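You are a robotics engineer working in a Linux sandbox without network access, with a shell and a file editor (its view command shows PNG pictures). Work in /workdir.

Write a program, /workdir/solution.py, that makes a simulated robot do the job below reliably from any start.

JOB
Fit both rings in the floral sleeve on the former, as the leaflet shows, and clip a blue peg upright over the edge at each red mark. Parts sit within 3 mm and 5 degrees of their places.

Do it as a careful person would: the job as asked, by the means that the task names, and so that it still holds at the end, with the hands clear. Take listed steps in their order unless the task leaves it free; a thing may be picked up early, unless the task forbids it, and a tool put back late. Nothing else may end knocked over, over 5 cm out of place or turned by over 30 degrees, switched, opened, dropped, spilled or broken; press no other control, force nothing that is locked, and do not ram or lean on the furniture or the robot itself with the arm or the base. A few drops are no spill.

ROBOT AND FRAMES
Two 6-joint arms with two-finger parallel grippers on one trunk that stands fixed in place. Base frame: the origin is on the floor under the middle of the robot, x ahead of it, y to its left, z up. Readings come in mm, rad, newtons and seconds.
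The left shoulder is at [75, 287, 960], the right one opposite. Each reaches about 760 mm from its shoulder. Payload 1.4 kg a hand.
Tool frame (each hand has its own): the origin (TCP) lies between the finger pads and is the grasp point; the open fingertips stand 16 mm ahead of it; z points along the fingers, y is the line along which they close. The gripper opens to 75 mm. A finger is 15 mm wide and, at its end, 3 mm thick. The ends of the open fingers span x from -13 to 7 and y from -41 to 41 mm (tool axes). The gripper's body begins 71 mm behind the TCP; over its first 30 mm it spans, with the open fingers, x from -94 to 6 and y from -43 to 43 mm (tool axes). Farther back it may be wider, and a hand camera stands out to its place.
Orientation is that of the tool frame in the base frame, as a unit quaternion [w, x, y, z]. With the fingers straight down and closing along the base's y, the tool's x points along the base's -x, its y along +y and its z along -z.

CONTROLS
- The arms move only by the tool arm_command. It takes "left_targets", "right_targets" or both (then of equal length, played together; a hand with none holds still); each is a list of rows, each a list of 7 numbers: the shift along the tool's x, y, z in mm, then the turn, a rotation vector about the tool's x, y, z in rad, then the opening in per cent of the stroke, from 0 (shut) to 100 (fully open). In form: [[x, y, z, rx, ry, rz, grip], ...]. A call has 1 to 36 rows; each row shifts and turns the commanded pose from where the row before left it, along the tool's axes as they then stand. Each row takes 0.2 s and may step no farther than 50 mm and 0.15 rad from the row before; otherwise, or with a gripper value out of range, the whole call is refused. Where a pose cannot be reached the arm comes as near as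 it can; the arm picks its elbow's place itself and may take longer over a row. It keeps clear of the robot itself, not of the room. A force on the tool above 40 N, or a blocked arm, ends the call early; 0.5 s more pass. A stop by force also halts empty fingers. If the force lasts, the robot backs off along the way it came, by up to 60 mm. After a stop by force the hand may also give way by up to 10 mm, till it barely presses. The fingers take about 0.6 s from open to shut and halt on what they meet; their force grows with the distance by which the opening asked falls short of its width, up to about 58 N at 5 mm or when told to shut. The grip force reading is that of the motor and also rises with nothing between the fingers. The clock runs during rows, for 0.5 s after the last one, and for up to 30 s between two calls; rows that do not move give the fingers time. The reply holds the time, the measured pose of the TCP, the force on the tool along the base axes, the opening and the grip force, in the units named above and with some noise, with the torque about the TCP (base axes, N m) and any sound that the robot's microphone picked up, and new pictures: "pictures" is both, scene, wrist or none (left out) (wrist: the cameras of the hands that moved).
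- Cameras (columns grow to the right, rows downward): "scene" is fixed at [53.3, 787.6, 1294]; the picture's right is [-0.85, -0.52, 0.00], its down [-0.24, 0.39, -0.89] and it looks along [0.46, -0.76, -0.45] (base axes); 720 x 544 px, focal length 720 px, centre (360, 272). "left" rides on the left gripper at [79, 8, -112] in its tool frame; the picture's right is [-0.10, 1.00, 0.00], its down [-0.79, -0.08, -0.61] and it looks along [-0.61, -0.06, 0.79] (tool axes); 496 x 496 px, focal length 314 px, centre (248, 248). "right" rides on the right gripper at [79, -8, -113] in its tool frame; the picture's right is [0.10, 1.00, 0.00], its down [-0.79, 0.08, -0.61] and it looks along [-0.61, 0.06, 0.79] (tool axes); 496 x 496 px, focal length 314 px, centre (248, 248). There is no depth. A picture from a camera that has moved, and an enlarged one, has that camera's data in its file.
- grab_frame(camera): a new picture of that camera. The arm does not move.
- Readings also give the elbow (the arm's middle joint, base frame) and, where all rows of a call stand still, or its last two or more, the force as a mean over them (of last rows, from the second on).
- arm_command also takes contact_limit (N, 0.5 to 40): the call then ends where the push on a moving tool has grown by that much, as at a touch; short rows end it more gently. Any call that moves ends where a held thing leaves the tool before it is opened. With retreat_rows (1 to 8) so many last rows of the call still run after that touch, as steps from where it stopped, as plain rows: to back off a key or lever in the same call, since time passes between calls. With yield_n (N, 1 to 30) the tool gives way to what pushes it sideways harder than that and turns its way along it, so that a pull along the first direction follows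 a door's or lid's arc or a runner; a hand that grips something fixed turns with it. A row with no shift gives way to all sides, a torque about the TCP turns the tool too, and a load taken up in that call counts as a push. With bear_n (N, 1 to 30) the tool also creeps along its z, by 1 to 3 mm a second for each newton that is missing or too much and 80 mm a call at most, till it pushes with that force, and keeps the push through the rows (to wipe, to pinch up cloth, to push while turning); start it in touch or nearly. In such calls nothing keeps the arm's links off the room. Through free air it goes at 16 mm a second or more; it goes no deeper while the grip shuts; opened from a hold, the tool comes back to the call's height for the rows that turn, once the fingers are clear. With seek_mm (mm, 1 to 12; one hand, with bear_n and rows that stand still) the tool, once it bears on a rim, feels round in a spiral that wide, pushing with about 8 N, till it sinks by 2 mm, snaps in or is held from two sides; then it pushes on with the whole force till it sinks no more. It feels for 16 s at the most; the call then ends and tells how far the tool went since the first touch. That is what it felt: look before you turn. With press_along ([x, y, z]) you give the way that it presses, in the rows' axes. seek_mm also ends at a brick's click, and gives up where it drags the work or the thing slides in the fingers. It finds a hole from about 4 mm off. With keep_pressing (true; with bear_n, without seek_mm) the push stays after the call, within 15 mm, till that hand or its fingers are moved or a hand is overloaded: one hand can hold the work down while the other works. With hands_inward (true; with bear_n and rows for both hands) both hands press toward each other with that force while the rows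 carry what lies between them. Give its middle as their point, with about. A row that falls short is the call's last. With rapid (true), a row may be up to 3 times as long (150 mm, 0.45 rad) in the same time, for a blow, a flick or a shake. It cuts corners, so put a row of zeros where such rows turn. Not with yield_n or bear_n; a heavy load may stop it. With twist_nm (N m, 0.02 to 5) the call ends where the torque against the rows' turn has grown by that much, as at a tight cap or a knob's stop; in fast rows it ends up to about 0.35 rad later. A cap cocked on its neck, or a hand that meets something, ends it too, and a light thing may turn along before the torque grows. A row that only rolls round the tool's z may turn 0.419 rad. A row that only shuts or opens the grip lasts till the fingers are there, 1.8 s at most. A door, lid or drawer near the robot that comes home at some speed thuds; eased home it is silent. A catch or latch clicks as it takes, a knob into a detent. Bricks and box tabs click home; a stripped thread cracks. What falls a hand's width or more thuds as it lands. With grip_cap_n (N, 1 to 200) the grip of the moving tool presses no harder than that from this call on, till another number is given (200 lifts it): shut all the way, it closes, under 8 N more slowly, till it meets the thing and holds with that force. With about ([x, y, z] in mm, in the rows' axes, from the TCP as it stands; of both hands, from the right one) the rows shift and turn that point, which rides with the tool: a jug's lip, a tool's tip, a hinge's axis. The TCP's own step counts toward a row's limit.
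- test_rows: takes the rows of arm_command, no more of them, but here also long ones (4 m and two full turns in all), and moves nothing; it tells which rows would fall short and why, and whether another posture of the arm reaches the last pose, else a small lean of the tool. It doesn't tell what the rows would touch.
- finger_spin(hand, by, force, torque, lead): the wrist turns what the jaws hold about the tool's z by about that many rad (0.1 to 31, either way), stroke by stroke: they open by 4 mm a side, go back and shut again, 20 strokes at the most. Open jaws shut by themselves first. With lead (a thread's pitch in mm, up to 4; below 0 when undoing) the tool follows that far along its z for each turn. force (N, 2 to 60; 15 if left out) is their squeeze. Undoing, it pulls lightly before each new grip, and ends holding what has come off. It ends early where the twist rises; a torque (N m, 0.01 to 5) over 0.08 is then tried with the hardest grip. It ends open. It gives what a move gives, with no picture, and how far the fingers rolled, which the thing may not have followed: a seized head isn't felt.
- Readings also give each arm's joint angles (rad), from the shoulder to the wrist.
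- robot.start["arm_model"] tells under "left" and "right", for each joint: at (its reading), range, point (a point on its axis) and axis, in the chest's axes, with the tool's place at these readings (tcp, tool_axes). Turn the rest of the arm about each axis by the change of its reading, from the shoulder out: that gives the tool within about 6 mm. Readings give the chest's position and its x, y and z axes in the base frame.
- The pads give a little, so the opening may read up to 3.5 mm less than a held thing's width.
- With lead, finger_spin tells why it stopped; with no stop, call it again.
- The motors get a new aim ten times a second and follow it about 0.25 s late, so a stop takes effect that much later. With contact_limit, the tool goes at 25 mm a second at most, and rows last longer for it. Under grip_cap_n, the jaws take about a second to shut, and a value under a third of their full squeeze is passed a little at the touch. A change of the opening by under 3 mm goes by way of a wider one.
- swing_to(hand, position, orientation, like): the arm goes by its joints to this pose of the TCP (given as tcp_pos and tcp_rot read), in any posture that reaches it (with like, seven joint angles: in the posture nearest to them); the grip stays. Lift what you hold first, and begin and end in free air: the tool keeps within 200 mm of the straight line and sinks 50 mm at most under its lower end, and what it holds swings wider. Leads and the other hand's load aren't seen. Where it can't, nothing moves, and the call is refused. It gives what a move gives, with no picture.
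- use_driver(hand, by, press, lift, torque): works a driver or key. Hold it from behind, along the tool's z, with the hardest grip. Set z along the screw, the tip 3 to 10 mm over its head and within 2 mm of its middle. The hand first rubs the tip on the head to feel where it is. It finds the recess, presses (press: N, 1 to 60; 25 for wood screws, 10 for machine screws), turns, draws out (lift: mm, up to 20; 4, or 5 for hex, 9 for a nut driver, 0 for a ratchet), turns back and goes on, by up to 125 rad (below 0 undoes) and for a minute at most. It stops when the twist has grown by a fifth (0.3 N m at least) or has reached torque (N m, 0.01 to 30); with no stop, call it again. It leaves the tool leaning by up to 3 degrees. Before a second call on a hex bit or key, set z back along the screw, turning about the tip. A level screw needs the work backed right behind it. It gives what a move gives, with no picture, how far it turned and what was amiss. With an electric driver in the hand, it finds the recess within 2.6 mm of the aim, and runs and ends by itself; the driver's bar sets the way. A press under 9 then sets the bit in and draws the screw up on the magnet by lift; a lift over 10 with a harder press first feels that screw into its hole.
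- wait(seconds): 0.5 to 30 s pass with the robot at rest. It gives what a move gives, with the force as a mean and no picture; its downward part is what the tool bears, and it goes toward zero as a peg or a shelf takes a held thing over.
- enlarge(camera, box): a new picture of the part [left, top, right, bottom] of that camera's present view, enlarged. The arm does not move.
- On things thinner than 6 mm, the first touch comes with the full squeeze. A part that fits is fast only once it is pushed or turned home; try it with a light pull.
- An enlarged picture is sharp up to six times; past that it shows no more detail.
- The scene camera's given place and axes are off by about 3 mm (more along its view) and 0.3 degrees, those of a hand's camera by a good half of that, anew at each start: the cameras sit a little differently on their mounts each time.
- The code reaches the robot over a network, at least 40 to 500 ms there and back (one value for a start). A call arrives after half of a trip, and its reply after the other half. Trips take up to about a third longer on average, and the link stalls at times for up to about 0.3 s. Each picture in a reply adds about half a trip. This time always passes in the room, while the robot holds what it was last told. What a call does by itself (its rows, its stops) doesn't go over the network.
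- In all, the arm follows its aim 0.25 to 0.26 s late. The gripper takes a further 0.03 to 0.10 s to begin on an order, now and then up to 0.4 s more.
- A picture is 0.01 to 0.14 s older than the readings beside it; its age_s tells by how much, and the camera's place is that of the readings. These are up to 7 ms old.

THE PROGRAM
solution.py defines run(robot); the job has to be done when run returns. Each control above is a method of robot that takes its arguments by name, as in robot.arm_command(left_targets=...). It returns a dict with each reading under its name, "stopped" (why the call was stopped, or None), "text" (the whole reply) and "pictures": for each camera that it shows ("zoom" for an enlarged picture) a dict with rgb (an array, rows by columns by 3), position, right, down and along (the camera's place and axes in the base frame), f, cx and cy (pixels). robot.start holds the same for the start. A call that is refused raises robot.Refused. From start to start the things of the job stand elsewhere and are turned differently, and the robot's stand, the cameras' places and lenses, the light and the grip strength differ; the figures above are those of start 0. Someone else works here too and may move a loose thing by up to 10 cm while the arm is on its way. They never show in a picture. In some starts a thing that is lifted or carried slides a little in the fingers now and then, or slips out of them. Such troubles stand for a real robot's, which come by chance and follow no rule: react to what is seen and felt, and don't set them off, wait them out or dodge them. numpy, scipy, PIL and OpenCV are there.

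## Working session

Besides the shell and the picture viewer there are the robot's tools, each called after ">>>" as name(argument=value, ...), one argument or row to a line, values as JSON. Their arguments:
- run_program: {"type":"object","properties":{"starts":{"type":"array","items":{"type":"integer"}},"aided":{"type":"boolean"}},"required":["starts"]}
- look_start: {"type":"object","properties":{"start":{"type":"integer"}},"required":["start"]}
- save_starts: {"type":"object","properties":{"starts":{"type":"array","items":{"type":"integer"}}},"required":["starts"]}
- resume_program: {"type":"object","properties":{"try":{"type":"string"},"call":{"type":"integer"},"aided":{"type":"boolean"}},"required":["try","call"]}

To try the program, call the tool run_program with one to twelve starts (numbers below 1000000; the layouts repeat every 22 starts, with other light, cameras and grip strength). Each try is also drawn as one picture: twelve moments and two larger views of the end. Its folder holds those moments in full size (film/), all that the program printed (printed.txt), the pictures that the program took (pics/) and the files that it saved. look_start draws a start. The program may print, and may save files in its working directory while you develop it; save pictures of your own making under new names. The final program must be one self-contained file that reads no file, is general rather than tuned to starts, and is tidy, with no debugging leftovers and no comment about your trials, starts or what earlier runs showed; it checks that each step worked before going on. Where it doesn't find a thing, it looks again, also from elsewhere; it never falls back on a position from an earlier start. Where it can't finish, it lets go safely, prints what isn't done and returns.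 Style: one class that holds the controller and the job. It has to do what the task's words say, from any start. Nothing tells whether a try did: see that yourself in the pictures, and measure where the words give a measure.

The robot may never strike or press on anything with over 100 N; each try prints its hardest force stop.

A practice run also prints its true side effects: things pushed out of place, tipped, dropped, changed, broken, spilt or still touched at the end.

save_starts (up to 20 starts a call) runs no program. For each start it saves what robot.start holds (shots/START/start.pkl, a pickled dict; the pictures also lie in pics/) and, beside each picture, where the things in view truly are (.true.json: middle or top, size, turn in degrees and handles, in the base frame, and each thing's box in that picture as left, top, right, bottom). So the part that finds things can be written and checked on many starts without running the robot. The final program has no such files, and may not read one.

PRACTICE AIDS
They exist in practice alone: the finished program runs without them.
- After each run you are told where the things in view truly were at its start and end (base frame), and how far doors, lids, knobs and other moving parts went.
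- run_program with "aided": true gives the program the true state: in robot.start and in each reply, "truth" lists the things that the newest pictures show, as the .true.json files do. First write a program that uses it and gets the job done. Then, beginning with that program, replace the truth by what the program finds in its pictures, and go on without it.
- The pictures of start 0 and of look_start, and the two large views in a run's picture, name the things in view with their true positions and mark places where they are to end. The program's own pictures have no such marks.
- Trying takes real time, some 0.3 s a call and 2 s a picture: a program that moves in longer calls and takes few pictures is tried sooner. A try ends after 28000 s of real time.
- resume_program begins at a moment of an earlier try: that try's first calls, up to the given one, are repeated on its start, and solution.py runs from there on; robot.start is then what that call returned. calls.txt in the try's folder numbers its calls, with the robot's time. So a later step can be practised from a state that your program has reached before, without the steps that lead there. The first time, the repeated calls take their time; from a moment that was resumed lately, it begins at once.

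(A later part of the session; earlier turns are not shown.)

```bash
cd /workdir && python3 tm.py '050_start2[79]' | cut -c1-210; python3 tm.py '050_start37' | cut -c1-210;  python3 tm.py '050_start40' | cut -c1-190
```

```text
== 050_start27
  189 t200 s+0(+0.0) -3.5   .    .    .    .    .    .    .    .  peg4[+0.0 +0.4 -0.0|-0 +0] turn +1.0
  257 t281 s+0(-0.1) -2.5 -3.5   .    .    .    .    .    .    .  peg5[+0.1 +1.0 -1.0|-1 +0] turn -0.3 -1.5 +17.6 TROUBLE a peg does not get down over the edge -2.0 -0.8
  307 t344 s+0(-0.1) -2.5 -3.5 -1.5   .    .    .    .    .    .  peg6[-0.2 +0.1 -0.1|+0 +1] +3.3 +1.7 -1.6 -1.8 +0.4
  348 t396 s+0(-0.7) -1.5 -2.5 -1.5 -2.5   .    .    .    .    .  peg7[+0.4 +1.4 -1.1|-1 +1] turn -1.3 -0.7
  391 t460 s+1(+0.7) -1.5 -2.5 -0.5 -1.5 -3.5   .    .    .    .  peg8[+0.6 -1.0 -2.3|-1 +0] turn hold -1.1
  427 t504 s+1(-0.4) -0.5 -0.5 +0.5 +1.5 -1.5   .    .    .    .  peg8[+0.8 -3.6 -1.0|+0 +1] hold +1.6 +0.9
  458 t543 s+1(+0.9) -0.5 -0.5 +1.5 +2.5 -2.5   .    .    .    .  peg8[+0.8 +0.6 -2.1|-1 -0] hold +0.2
  487 t593 s+1(+2.0) +0.5 -0.5 +1.5 +2.5 -2.5 -2.5   .    .    .  peg0[+0.3 +2.4 -0.2|-1 +1] hold +0.1
  518 t632 s+1(+1.6) +0.5 +0.5 +1.5 +2.5 -2.5 -2.5   .    .    .  peg0[+0.6 +1.2 -0.3|-1 +2] hold -0.5
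  560 t692 s+2(+2.2) +1.5 +0.5 +1.5 +2.5 -2.5 -1.5 -1.5   .    .  peg1[+0.2 +0.4 -0.4|+1 +1] turn hold SURPRISE left [-1.2   1.18 -0.96] [-0.41  0.76  0. -0.4
  615 t773 s+3(+2.2) +2.5 +1.5 +2.5 +3.5 -0.5 +0.5 +0.5 -0.5   .  peg2[+0.1 +0.8 -1.1|-0 +1] turn turn hold -0.2
  665 t859 s+1(+2.9) +2.5 +1.5 +2.5 +2.5 -0.5 +0.5 +0.5 -0.5 -0.5 peg3[+0.5 +1.1 -0.1|-1 +2] hold +0.2 PRESS
       end s+1(+3.0) +2.5 +1.5 +2.5 +2.5 -0.5 +0.5 +0.5 -0.5 +0.5  PRESS PRESS PRESS
== 050_start29
  160 t205 s+0(+0.4) -4.5   .    .    .    .    .    .    .    .  peg4[+0.2 -0.1 -0.6|-0 -0] turn -0.1
  190 t253 s+1(+0.7) -2.5 -1.5   .    .    .    .    .    .    .  peg5[-1.5 -1.6 -0.0|+0 -1] turn -0.5
  227 t307 s+1(+1.4) -2.5 -1.5 -2.5   .    .    .    .    .    .  peg6[-0.2 +0.4 -0.2|+0 -1] -1.6 -0.3
  267 t362 s+2(+2.2) -0.5 -0.5 -1.5 -1.5   .    .    .    .    .  peg7[-1.4 +0.2 +0.2|+2 -3] turn -0.3
  423 t590 s+1(+2.2) -1.5 -1.5 -1.5 +0.5   .    .    .    .    .  peg4[-1.5 +0.7 +1.0|-2 -1] turn hold +2.1 +2.2 +2.0 +3.7 +6.2 +6.8 +8.2 +9.4 TROUBLE a peg does not get down over the edge hold +9.0 +10.0 TROUB
  423 t590 s+1(+2.2) -1.5 -1.5 -1.5 +0.5   .    .    .    .    .  peg5[-0.7 +0.3 +0.1|+3 +0]
  423 t590 s+1(+2.2) -1.5 -1.5 -1.5 +0.5   .    .    .    .    .  peg6[-0.1 -0.8 +0.1|+3 -1]
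  423 t590 s+1(+2.2) -1.5 -1.5 -1.5 +0.5   .    .    .    .    .  peg7[-6.5 -0.0 -2.1|+0 -2]
       end s+1(+2.2) -1.5 -1.5 -1.5 +0.5   .    .    .    .    .  
== 050_start37
  175 t210 s+0(-0.0) -4.5   .    .    .    .    .    .    .    .  peg4[-0.1 +0.9 -0.3|-0 -0] turn -1.5 +1.9 -1.0
  227 t280 s+0(-0.2) -3.5 -0.5   .    .    .    .    .    .    .  peg5[-0.7 -0.1 +1.2|+0 -1] turn -1.5 -0.1 +1.0
  260 t327 s+0(+0.4) -3.5 -0.5 -1.5   .    .    .    .    .    .  peg6[-0.5 +0.6 +0.3|+0 -0] +0.9 +0.1
  298 t380 s+0(+0.8) -3.5 -0.5 -1.5 -1.5   .    .    .    .    .  peg7[-0.6 +1.0 +0.6|+0 -0] turn -1.2 +0.1
  344 t452 s+1(+0.4) -2.5 +0.5 -0.5 -1.5 -2.5   .    .    .    .  peg8[+0.9 -1.4 -1.8|-0 +0] turn hold -1.1 +0.2
  375 t494 s+1(+0.4) -2.5 -0.5 -0.5 -0.5 -3.5   .    .    .    .  peg8[+1.0 -0.5 -2.1|-0 +0] hold -0.7
  403 t546 s+1(+1.0) -2.5 +0.5 -0.5 -0.5 -2.5 -0.5   .    .    .  peg0[+0.2 +1.1 +2.1|-1 +0] hold +0.4
  431 t586 s+1(+1.0) -1.5 +0.5 -0.5 -0.5 -2.5 +0.5   .    .    .  peg0[+0.0 +0.2 +2.3|-1 +1] hold +0.9
  471 t649 s+1(+1.4) -1.5 +0.5 +0.5 +0.5 -1.5 +0.5 +0.5   .    .  peg1[+0.5 +0.5 +1.6|-0 +1] turn hold -0.0
  600 t831 s+2(+2.0) -0.5 +1.5 +0.5 +1.5 -0.5 +2.5 +2.5 -0.5   .  peg2[+0.7 -0.7 -1.5|-0 -0] turn turn hold +5.9 +16.4 TROUBLE a peg does not get down over the edge hold +16.4 TROUBLE a peg does not get down ov
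  635 t890 s+2(+2.5) +1.5 +3.5 +2.5 +1.5 -0.5 +1.5 +1.5 -1.5 +1.5 peg3[+0.2 -0.2 +1.2|-1 +0] hold +0.4 +0.2
       end s+1(+0.9) -0.5 +2.5 +1.5 +0.5 -0.5 +2.5 +1.5 -0.5 +1.5  PRESS
== 050_start40
  178 t214 s+0(-0.1) -3.5   .    .    .    .    .    .    .    .  peg4[+0.1 -0.5 -0.1|-2 +0] turn +1.6 +0.5
  218 t278 s+0(+0.3) -3.5 -1.5   .    .    .    .    .    .    .  peg5[-0.1 -0.2 +0.3|-1 +0] turn -2.0 +0.7
  247 t317 s+0(+0.3) -2.5 -1.5 -0.5   .    .    .    .    .    .  peg6[+0.1 -0.3 +1.2|-0 -1] -1.9 +1.2
  278 t362 s+0(+0.4) -2.5 -1.5 -0.5 -1.5   .    .    .    .    .  peg7[+0.3 -0.1 -0.2|-1 +0] turn -0.7
  321 t427 s+1(+1.1)   .  -0.5 -0.5 -1.5 -2.5   .    .    .    .  peg8[+0.4 +0.6 -0.8|+0 +1] turn -1.5 -1.1
  414 t588 s+1(+3.2) -0.5 +0.5 +0.5 -0.5 -1.5 +0.5   .    .    .  peg0[-0.8 +0.8 +3.4|-0 -0] hold +1.0 PRESS PRESS PRESS
  448 t636 s+1(+1.7) -0.5 +0.5 +0.5 -0.5 -1.5 -0.5   .    .    .  peg0[+0.1 +0.4 +1.2|+0 +1] hold +0.3
  487 t698 s+1(+1.4) +0.5 +0.5 +0.5 -0.5 -1.5 -0.5 +0.5   .    .  peg1[+0.6 +0.7 +2.0|+1 +1] turn hold -0.1
  518 t740 s+2(+1.7) +1.5 +1.5 +1.5 -0.5 -1.5 -0.5 +0.5   .    .  peg1[+0.6 -0.2 +2.5|+0 +0] hold +1.1
  547 t780 s+2(+1.9) +1.5 +1.5 +1.5 +0.5 -0.5 -0.5 -0.5   .    .  peg1[+0.7 +0.5 +0.9|+1 +1] hold +0.0
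  595 t859 s+2(+2.5) +1.5 +1.5 +1.5   .  +0.5 +1.5 +0.5 +0.5   .  peg2[-0.1 -0.6 +0.1|-1 +0] turn turn +0.2
  656 t960 s+1(+2.1) +2.5 +1.5 +1.5 +0.5 +0.5 +1.5 +0.5 -1.5 +0.5 peg3[-0.5 +0.6 +0.4|-1 +0] hold +0.2 PRESS
       end s+1(+0.7) +2.5 +2.5 +1.5 +0.5 +0.5 +1.5 +1.5 -0.5 +1.5  PRESS PRESS
```

```bash
cd /workdir && awk '/##### fit_spoked/,/##### clip_peg left 8/' runs/050_start29/log.txt | grep -E "TRUE|placed|#####|turned|SUNK|seated|peg error|LEVERS|TROUBLE" | awk '{k=$3 $5 $6 $7 $9 $10 $11 $12; if ($3=="TRUE" && k==last) next; if ($3=="TRUE") last=k; print}' | grep -v LEVERS | cut -c1-140
```

```text
[88 t108] ##### fit_spoked_ring
[106 t133] TRUE sleeve [634.0, 40.0, 829.0] ring [631.  38. 926.] 
[110 t137] TRUE sleeve [634.0, 40.0, 829.0] ring [632.  39. 902.] 
[111 t139] TRUE sleeve [634.0, 40.0, 829.0] ring [631.  38. 893.] 
[112 t140] TRUE sleeve [634.0, 40.0, 829.0] ring [631.  38. 896.] 
[113 t141] TRUE sleeve [634.0, 40.0, 829.0] ring [633.  39. 899.] 
[117 t143] TRUE sleeve [634.0, 40.0, 829.0] ring [634.  40. 888.] 
[119 t148] seated [-0.27  0.18 -0.3 ] [ 0.01 -0.02 -0.16]
[123 t152] placed spoked [ 0.09 -0.06  0.13] 0.23 287 0.87
[123 t152] ##### turn_former right 2 3.49
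[129 t162] SUNK right ahead,side,up [-0.   0.1 -0.7] [0.1 0.2 0.1] spare 35 trail [ -3. -21.  13. -16.  -4.   0.]
[131 t163] TRUE sleeve [635.0, 39.0, 829.0] ring [635.  39. 888.] 
[134 t169] turned former [ 0.65 -0.82 -0.  ] -41.09 -41.22
[134 t169] placed spoked [ 0.18 -0.12  0.09] 0.16 305 0.9
[134 t169] placed sleeve [-0.5   0.78  0.53] 0.41 266 0.91
[134 t169] ##### clip_peg right 4
[141 t181] TRUE sleeve [635.0, 39.0, 829.0] ring [635.  39. 888.] 4:+26.5
[145 t188] TRUE sleeve [635.0, 39.0, 829.0] ring [635.  39. 888.] 4:+14.5
[147 t192] TRUE sleeve [635.0, 39.0, 829.0] ring [635.  39. 888.] 4:+16.5
[148 t192] TRUE sleeve [635.0, 39.0, 829.0] ring [635.  39. 888.] 4:+18.5
[151 t195] peg error 22.0 [-1.46  0.07 -0.35] [0.   0.05 0.44]
[154 t198] peg error 22.0 [-1.24  0.88 -0.27] [ 0.25  0.16 -0.03]
[155 t198] TRUE sleeve [636.0, 39.0, 829.0] ring [635.  39. 888.] 4:-4.5
[155 t201] SUNK right ahead,side,up [-0.2 -1.5 -0.1] [0.  0.4 0. ] spare 39 trail [  1. -23.  19. -21.   0.  -0.]
[156 t201] TRUE sleeve [636.0, 38.0, 829.0] ring [635.  39. 888.] 4:-4.5
[160 t205] placed spoked [-0.38 -0.16  0.42] 0.25 189 0.92
[160 t205] placed sleeve [ 0.28 -1.03  0.37] 0.44 81 0.8
[160 t205] peg placed 4 [ 0.19 -0.11 -0.55] [-0.12 -0.16  1.73] 86 0.94
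[160 t205] ##### turn_former right 2 3.49
[160 t205] ##### turn_former left 2 2.09
[166 t219] SUNK left ahead,side,up [ 0.1 -0.4  0.4] [-0.1  0.2  0.2] spare 27 trail [ -1. -21.  16. -17.  -1.  -1.]
[168 t220] TRUE sleeve [635.0, 40.0, 829.0] ring [635.  41. 888.] 2:-4.5
[171 t227] turned former [ 1.25  0.57 -0.  ] -121.11 -121.3
[171 t227] placed spoked [-0.35 -0.48  0.71] 0.11 356 0.89
[171 t227] placed sleeve [-0.82 -1.36  0.18] 0.15 289 0.9
[171 t227] ##### clip_peg left 5
[172 t227] TRUE sleeve [635.0, 40.0, 829.0] ring [635.  41. 888.] 4:-4.5
[184 t246] peg error 22.0 [-0.92 -0.25  1.94] [-0.18  0.05 -0.14]
[185 t249] SUNK left ahead,side,up [-0.2 -0.3 -0.5] [-0.2  0.3  0.2] spare 36 trail [  1. -22.  15. -17.   1.  -1.]
[186 t249] TRUE sleeve [635.0, 41.0, 830.0] ring [635.  42. 890.] 4:-2.5 5:-1.5
[190 t253] placed spoked [-0.16  0.21  2.37] 4.36 230 0.92
[190 t253] placed sleeve [1.47 0.38 0.72] 0.8 107 0.88
[190 t253] peg placed 5 [-1.47 -1.58 -0.03] [ 0.38 -1.25 -4.24] 82 0.72
[190 t253] ##### clip_peg right 6
[209 t287] peg error 22.0 [-1.38 -1.02  0.69] [-0.26  0.07 -0.12]
[214 t292] peg error 22.0 [-0.62 -0.4   2.95] [-0.23  0.08  0.18]
[215 t292] TRUE sleeve [635.0, 41.0, 830.0] ring [636.  42. 890.] 4:-2.5 5:-1.5 6:-3.5
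[215 t295] SUNK right ahead,side,up [-0.8 -1.1 -1.6] [ 0.1  0.2 -0. ] spare 39 trail [ -0. -18.   3.  -9.  -4.  -2.]
[222 t303] SUNK right ahead,side,up [-0.7 -0.6 -0.3] [-0.1  0.4  0.1] spare 38 trail [  0. -14.  -3.  -4.  -1.  -2.]
[223 t303] TRUE sleeve [635.0, 41.0, 830.0] ring [635.  42. 890.] 4:-2.5 5:-1.5 6:-2.5
[227 t307] placed spoked [-0.09  0.17  2.14] 4.25 188 0.95
[227 t307] placed sleeve [-0.76  0.02  1.39] 1.38 66 0.89
[227 t307] peg placed 6 [-0.18  0.42 -0.25] [ 0.33 -1.05  0.88] 85 0.88
[227 t307] ##### turn_former right 0 3.49
[232 t316] SUNK right ahead,side,up [0.4 1.  0.8] [ 0.3  0.1 -0.2] spare 27 trail [ -2. -14.  -1.  -4.  -3.  -2.]
[233 t316] TRUE sleeve [635.0, 41.0, 830.0] ring [635.  41. 890.] 4:-1.5 5:-1.5 6:-2.5
[234 t317] TRUE sleeve [634.0, 40.0, 830.0] ring [635.  40. 890.] 3:-1.5 4:-0.5 5:-2.5
[237 t322] turned former [ 0.31  0.1  -0.  ] -160.18 -160.35
[237 t322] placed spoked [-0.21  0.48  2.02] 4.02 267 0.86
[237 t322] placed sleeve [-0.59  0.69  1.74] 1.19 240 0.95
[237 t322] ##### clip_peg right 7
[238 t322] TRUE sleeve [634.0, 40.0, 830.0] ring [635.  40. 890.] 4:-1.5 5:-0.5 6:-2.5
[250 t343] TRUE sleeve [634.0, 40.0, 831.0] ring [634.  40. 890.] 4:-0.5 5:-0.5 6:-2.5 7:+15.5
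[251 t346] TRUE sleeve [634.0, 40.0, 830.0] ring [635.  40. 890.] 4:-1.5 5:-0.5 6:-2.5 7:+20.5
[256 t350] peg error 22.0 [-2.58 -0.29 -1.96] [0.15 0.1  0.2 ]
[261 t355] peg error 22.0 [-0.95 -0.61  2.2 ] [0.09 0.11 0.14]
[262 t355] TRUE sleeve [634.0, 40.0, 831.0] ring [635.  40. 890.] 4:-1.5 5:-0.5 6:-2.5 7:-2.5
[262 t358] SUNK right ahead,side,up [-0.7 -1.5 -0.3] [0.1 0.5 0. ] spare 41 trail [  0. -17.   3.  -8.  -3.  -0.]
[263 t358] TRUE sleeve [635.0, 39.0, 831.0] ring [635.  40. 889.] 4:-0.5 5:-0.5 6:-1.5 7:-2.5
[267 t362] placed spoked [-0.4   0.22  1.58] 2.82 167 0.93
[267 t362] placed sleeve [ 0.08 -0.06  2.22] 1.04 62 0.85
[267 t362] peg placed 7 [-1.43  0.22  0.21] [ 1.76 -2.68 -0.16] 82 0.33
[267 t362] ##### turn_former right 0 3.49
[267 t362] ##### turn_former left 0 2.09
[272 t375] SUNK left ahead,side,up [ 0.3  0.1 -0.7] [0.  0.4 0.1] spare 26 trail [  2. -23.  15. -16.   1.  -1.]
[274 t376] TRUE sleeve [636.0, 41.0, 831.0] ring [636.  41. 890.] 2:-0.5 3:-0.5 4:-1.5 5:-1.5
[277 t383] turned former [ 1.58  0.72 -0.  ] 118.66 118.24
[277 t383] placed spoked [ 0.05 -0.35  1.91] 3.15 281 0.84
[277 t383] placed sleeve [-0.29 -1.13  2.3 ] 1.0 266 0.85
[277 t383] ##### clip_peg left 8
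```

```bash
cd /workdir && cat > rl.py <<'EOF'
import glob,re,sys,numpy as np
num=lambda s:[float(x) for x in re.findall(r'-?\d+\.?\d*',s)]
for f in sorted(glob.glob(f'/workdir/runs/{sys.argv[1]}/log.txt')):
    out=[]; clip=False; z=None
    for l in open(f):
        b=l.split('] ',1)[-1]
        if '#####' in b and 'press' not in b: clip='clip' in b; h=b.split()[2][0] if clip else ''
        if b.startswith('SUNK'): z=num(b)[2]
        if b.startswith('placed spoked') and clip: v=num(b); out.append('%s%.1f'%(h,v[3]))
    if len(out)>=3: print(f[14:-8],' '.join(out[:9]))
EOF
python3 rl.py '0[345]*'
```

```text
030_start0 r0.4 l0.1 l0.3 l0.3 r0.1 r0.1 r0.2 l0.4 r2.0
030_start1 r0.3 r0.4 r0.1 r0.1 r0.1 r0.1 r0.3 r0.4 r0.4
030_start11 r0.3 l0.5 l0.4 r0.0 r0.1 r0.2 l0.3 r0.4 r0.6
030_start9 r0.2 r0.2 r0.3 r0.3 r0.3 r0.4 r0.5 r0.5 r0.4
033_start0 r0.3 l2.3 r2.1 r1.9 l1.9 r2.1 r2.1 l2.4 l2.4
033_start1 r0.3 r0.4 r0.1 r0.1 r0.1 r0.3 r1.4 r1.4 r1.3
033_start11 r0.5 l0.3 r0.1 r0.1 l0.2 r0.2 r0.5 l0.9 r0.6
033_start2 r0.3 l0.2 r0.2 r0.3 l0.3 r0.3 r0.4 l0.6 r0.8
033_start3 r0.7 r0.3 r0.3 r0.2 r0.4 r0.3 r0.4 r0.4 r0.6
035_start0 r0.5 l0.4 r0.1 r0.2 r0.2 r0.2 l0.5 r0.4 r0.6
035_start1 r0.5 r0.4 r0.3 r0.2 r0.1 r0.4 r0.6 r0.6 r0.4
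035_start11 r0.2 l0.3 r0.1 r0.2 l0.2 l0.3 r0.5 r0.6 r0.8
035_start2 r0.3 l0.2 r0.2 r0.2 l0.4 r0.6 r0.8 l0.8 r0.5
035_start3 r0.5 r0.3 r0.2 r0.4 r0.4 r2.4 r2.5 r2.3 r3.0
035_start4 r0.2 r0.4 r0.2 r0.1 r0.6 r0.4 r0.4 r0.4 r0.4
035_start8 r0.5 r0.5 r0.2 r0.3 r0.3 r0.4 r0.3 r0.6 r0.7
035_start9 r0.2 r0.1 r0.2 r0.3 r0.4 r1.7 r1.8 r0.6 r0.2
036_start13 r0.3 r0.4 r0.3 r0.3 r0.3 r1.1 r1.5 r1.3 r1.2
036_start2 r0.3 l0.4 r0.3 r0.2 l0.4 r0.4 r0.4 l0.4 l0.5
036_start3 r0.7 r0.3 r0.2 r0.4 r0.6 r1.9 r2.0 r1.8 r1.5
036_start9 r0.2 r0.1 r0.2 r0.2 r0.2 r0.4 r0.3 r0.4 r0.1
038_start0 r0.3 l0.4 r0.1 r0.2 l0.7 r1.6
038_start10 r0.8 r0.6 r0.3 r0.5 r0.5 r0.4
038_start13 r0.2 r0.4 r0.2 r0.4 r0.4 r2.0
038_start17 r0.7 r0.2 r0.2 r0.3 r0.5 r0.4
038_start2 r0.2 l0.4 r0.2 r0.2 l0.3 r0.3
038_start3 r0.5 r0.9 r0.2 r0.3 r0.3 r0.4 r0.5
038_start5 r0.4 r0.5 r0.2 r0.2 r0.3 r0.3
038_start9 r0.1 r0.3 r0.3 r0.3 r0.3 r0.4
043_start0 r0.2 l0.5 r0.2 r0.1 l0.4 r0.2 r0.4 l0.4 r0.2
043_start1 r0.2 r0.3 r0.2 r0.2 r0.1 r0.1 r0.3 r0.1 r0.3
043_start13 r0.3 r0.5 r0.1 r0.1 r0.4 r0.3 r0.5 r0.3 r0.2
043_start2 r0.4 l0.3 r0.2 r0.2 l0.3 r0.4 r0.6 r0.7 l0.6
043_start3 r0.4 r0.3 r0.3 r0.3 r0.3 r0.4 r0.6 r0.5 r0.2
043_start9 r0.5 r0.2 r0.1 r0.3 r0.4 r0.4 r0.6 r0.5 r0.4
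044_start0 r0.3 l0.4 r0.1 r0.2 l0.4 r0.3 r0.5 l0.5 r0.3
044_start1 r0.2 r0.4 r0.2 r0.2 r0.1 r0.3 r0.2 r0.3 r0.2
044_start13 r0.4 r0.4 r0.1 r0.2 r0.3 r0.4 r0.6 r0.4 r0.5
044_start3 r0.4 r0.3 r0.1 r0.2 r0.3 r0.4 r0.7 r0.5 r0.4
045_start11 r0.3 l0.3 r0.1 r0.2 l0.3 r0.3 r0.5 r0.7 r0.6
045_start14 r0.4 r0.4 r0.1 r0.3 r0.4 r0.3 r2.4 r2.3 r2.4
045_start2 r0.4 l0.2 r0.1 r0.2 l0.4 r0.4 r0.4 r0.3 r0.4
045_start3 r0.4 r0.2 r0.2 r0.3 r0.3 r0.4 r0.5 r0.5 r0.6
045_start4 r0.2 r0.3 r0.2 r0.1 r0.3 r0.3 r0.3 r0.1 r0.3
045_start9 r0.2 r0.3 r0.2 r0.2 r0.4 r0.3 r0.4 r0.5 r0.5
046_start10 r0.8 r0.6 r0.1 r0.3 r0.5 r0.1 r0.5 r0.5 r0.4
046_start12 r0.3 r0.2 l0.4 r0.4 r0.1 l0.3 r0.3 r0.3 l0.6
046_start14 r0.4 r0.5 r0.1 r0.1 r0.4 r0.5
046_start6 r0.4 r0.5 r0.1 r0.3 r0.3 r0.3
047_start10 r0.8 r0.5 r0.2 r0.5 r0.5 r0.2 r0.4 r0.3 r0.1
047_start12 r0.3 l0.5 r0.1 r0.1 l0.2 r0.1 r0.4 r0.3 r0.4
047_start14 r0.4 r0.5 r0.2 r0.3 r0.4 r0.2
047_start6 r0.6 r0.4 r0.2 r0.1 r0.1 r0.2 r0.2 r0.1 r0.3
048_start0 r0.5 l0.2 r0.2 r0.2 l0.3 r0.2 r0.4 l0.8 r0.6
048_start11 r0.3 l0.3 r0.0 r0.1 l0.1 l0.2 r0.1 r0.2 l0.4
048_start2 r0.6 l0.2 r0.0 r0.2 l0.4 r0.3 r0.4 l0.4 l0.6
048_start9 r0.2 r0.2 r0.2 r0.1 r0.3 r0.3 r0.6 r0.2 r0.3
049_start1 r0.4 r0.3 r0.4 r0.1 r0.1 r0.1 r0.3 r0.4 r0.7
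049_start14 r0.4 r0.4 r0.1 r0.3 r0.2 r0.4 r0.2 r0.4 r0.7
049_start16 r0.3 l0.5 r0.3 r0.0 l0.2 r0.3 r0.4 l0.5 r0.3
049_start3 r2.5 l2.3 r1.9 r0.8 r0.6 l0.3 r0.3 r0.4 l0.6
050_start27 r0.5 l0.4 r0.1 r0.2 l0.3 l0.2 l0.2 r0.3 r0.4
050_start29 r0.2 l4.4 r4.2 r2.8 l8.5
050_start30 r0.5 r0.5 r0.2 r0.3 r0.5 r0.5 r0.5 r0.8 r0.4
050_start35 r0.7 l0.2 r0.1 r0.4 l0.1 r0.2 r0.2 l0.3 r0.2
050_start37 r0.6 l0.3 r0.1 r0.1 l0.3 l0.2 r0.2 r0.1 r0.3
050_start39 r0.6 l0.2 r0.2 r0.4 l0.3 l0.2 r0.4 r0.6 l0.6
050_start40 r0.3 r0.5 r0.3 r0.3 r0.1 r0.2 r0.3 r0.3 r0.4
050_start41 r0.6 l0.3 r0.3 r0.2 l0.2 l0.0 r0.3 r0.3 l0.7
```

```bash
cd /workdir && awk '/##### clip_peg left 2/,/##### clip_peg right 3/' runs/050_start37/log.txt | grep -E "SUNK|peg error|TROUBLE|L[0-9]+l sc.*(board|former)|SLID|settled" | cut -c1-110 | head -60
```

```text
[495 t689]   L149l sc0.72 [-1.7 -0.5 -0.1][ 0.  -0.  -0.1] board:228/0.90 2:56/0.95
[499 t693]    settled 3 [-0.1  0.3 -0.3] [ 0.   0.1 -0. ]
[503 t702]   L150l sc0.74 [0.7 2.  0.2][ 0.  -0.   0.3] former:57/0.84 sleeve:59/0.88 spoked:178/0.96 1:70/1.0
[507 t705]    settled 2 [-0.8 -0.5  1.1] [-0.5  0.3 -0.2]
[509 t707]   L152l sc0.73 [-0.6 -1.4 -0. ][-0.   0.  -0.2] former:68/0.82 sleeve:68/0.88 spoked:201/0.95 1:59/
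[510 t707] peg error 22.0 [-0.32  1.46 -1.28] [ 0.45 -0.44 -0.42]
[513 t712]    settled 0 [-2.5  1.4 -1.9] [ 0.2 -0.   0.2]
[515 t715]    settled 1 [0.9 0.1 1.9] [ 0.1 -0.2 -0.2]
[516 t718] SUNK left ahead,side,up [1.5 0.9 5.9] [ 0.1 -0.5 -0.1] spare 44 trail [  1.  -9.  11. -12.  -8.   5
[520 t721]   L156l sc0.73 [-0.4 -1.5  0.2][ 0.1 -0.1 -0.2] former:61/0.90 sleeve:64/0.97 spoked:202/0.93 6:2/0
[520 t721]    settled 0 [0.4 0.4 1.4] [ 0.1 -0.1  0.5]
[521 t724] SUNK left ahead,side,up [ 4.1 -3.  16.4] [ 1.6 -2.   0.4] spare 46 trail [-0.  6. 12.  3. -2.  2.]
[522 t725] TROUBLE a peg does not get down over the edge
[529 t735]   L157l sc0.77 [-0.2 -0.   0.2][ 0.1 -0.  -0. ] former:32/0.75 sleeve:54/1.00 spoked:158/0.96 1:64/
[533 t740]    settled 2 [-0.3  1.1 -1. ] [ 0.   0.  -0.5]
[535 t741]   L160l sc0.75 [-0.5 -0.5 -0.2][ 0.1  0.  -0.1] former:60/0.78 sleeve:62/0.97 spoked:198/0.94 1:59/
[536 t741] peg error 22.0 [-0.09 -0.28 -0.27] [ 0.07 -0.1  -0.08]
[539 t746]    settled 0 [-3.   2.7 -1.7] [0.2 0.5 0.4]
[540 t749]    settled 0 [ 0.6  0.6 -3.9] [-0.1 -0.2 -0. ]
[541 t751] SUNK left ahead,side,up [ 5.9 -4.1 16.4] [ 1.4 -1.8 -0. ] spare 43 trail [ 0. -4. 34. -9. -4.  1.]
[542 t752] TROUBLE a peg does not get down over the edge
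[549 t762]   L165l sc0.78 [-0.1  0.4 -0.1][0.1 0.  0. ] former:26/0.81 sleeve:51/0.98 spoked:153/0.98 1:67/1.0
[551 t765]    settled 0 [-0.3  0.1  0.9] [-0.2 -0.4 -0.2]
[553 t766]   L168l sc0.71 [0.  0.3 0.2][ 0. -0.  0.] former:72/0.89 sleeve:63/0.94 spoked:202/0.91 6:19/0.00 1
[554 t766] peg error 22.0 [ 1.07  0.29 -4.87] [0.51 0.15 0.  ]
[556 t769]    settled 2 [-0.2 -0.   1.5] [-0.2  0.  -0.2]
[558 t770] peg error 22.0 [ 0.    0.38 -1.97] [ 0.21  0.   -0.15]
[562 t776]    settled 1 [-0.4 -0.3  0.9] [-0.1  0.1 -0.2]
[564 t779]    settled 1 [0.3 0.2 2.4] [ 0.1 -0.4 -0.3]
[565 t782] SUNK left ahead,side,up [ 3.6 -3.6 15.9] [ 1.6 -1.7  0.1] spare 45 trail [-2.  6. 20. -6. -2. -1.]
[566 t783] TROUBLE a peg does not get down over the edge
[573 t793]   L174l sc0.72 [-0.5 -0.6 -0.1][-0.1  0.1 -0. ] former:23/0.74 sleeve:50/0.98 spoked:147/0.97 6:23/
[577 t797]    settled 2 [-0.6  0.9 -0.9] [ 0.2 -0.1 -0.2]
[579 t799]   L177l sc0.71 [-0.1  0.6 -0.1][0.  0.  0.1] former:56/0.79 sleeve:59/0.95 spoked:190/0.94 6:21/0.0
[580 t799] peg error 22.0 [ 0.56 -0.82  0.35] [-0.1  -0.04 -0.1 ]
[584 t805]    settled 1 [-0.6  1.  -0.6] [0.3 0.2 0. ]
[586 t808]    settled 1 [0.4 0.5 0.4] [-0.1  0.  -0.1]
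[587 t811] SUNK left ahead,side,up [ 1.8  0.9 -1.8] [ 0.  -0.5 -0.1] spare 49 trail [  1. -20.  20. -18.  -6. 
[591 t814]   L181l sc0.72 [ 0.1 -0.3  0.3][-0. -0. -0.] former:61/0.93 sleeve:62/0.92 spoked:189/0.95 6:22/0.0
[591 t814]    settled 0 [0.1 0.1 0.9] [-0.  -0.1  0. ]
[592 t817] SUNK left ahead,side,up [ 0.6  0.3 -1. ] [ 0.3 -0.3 -0. ] spare 50 trail [  1. -16.  12. -14.  -3. 
[600 t831]   L184l sc0.65 [ 0.5  0.4 -0.4][-0.2  0.2  0.2] former:70/0.84 sleeve:65/0.80 spoked:188/0.94 6:19/
```

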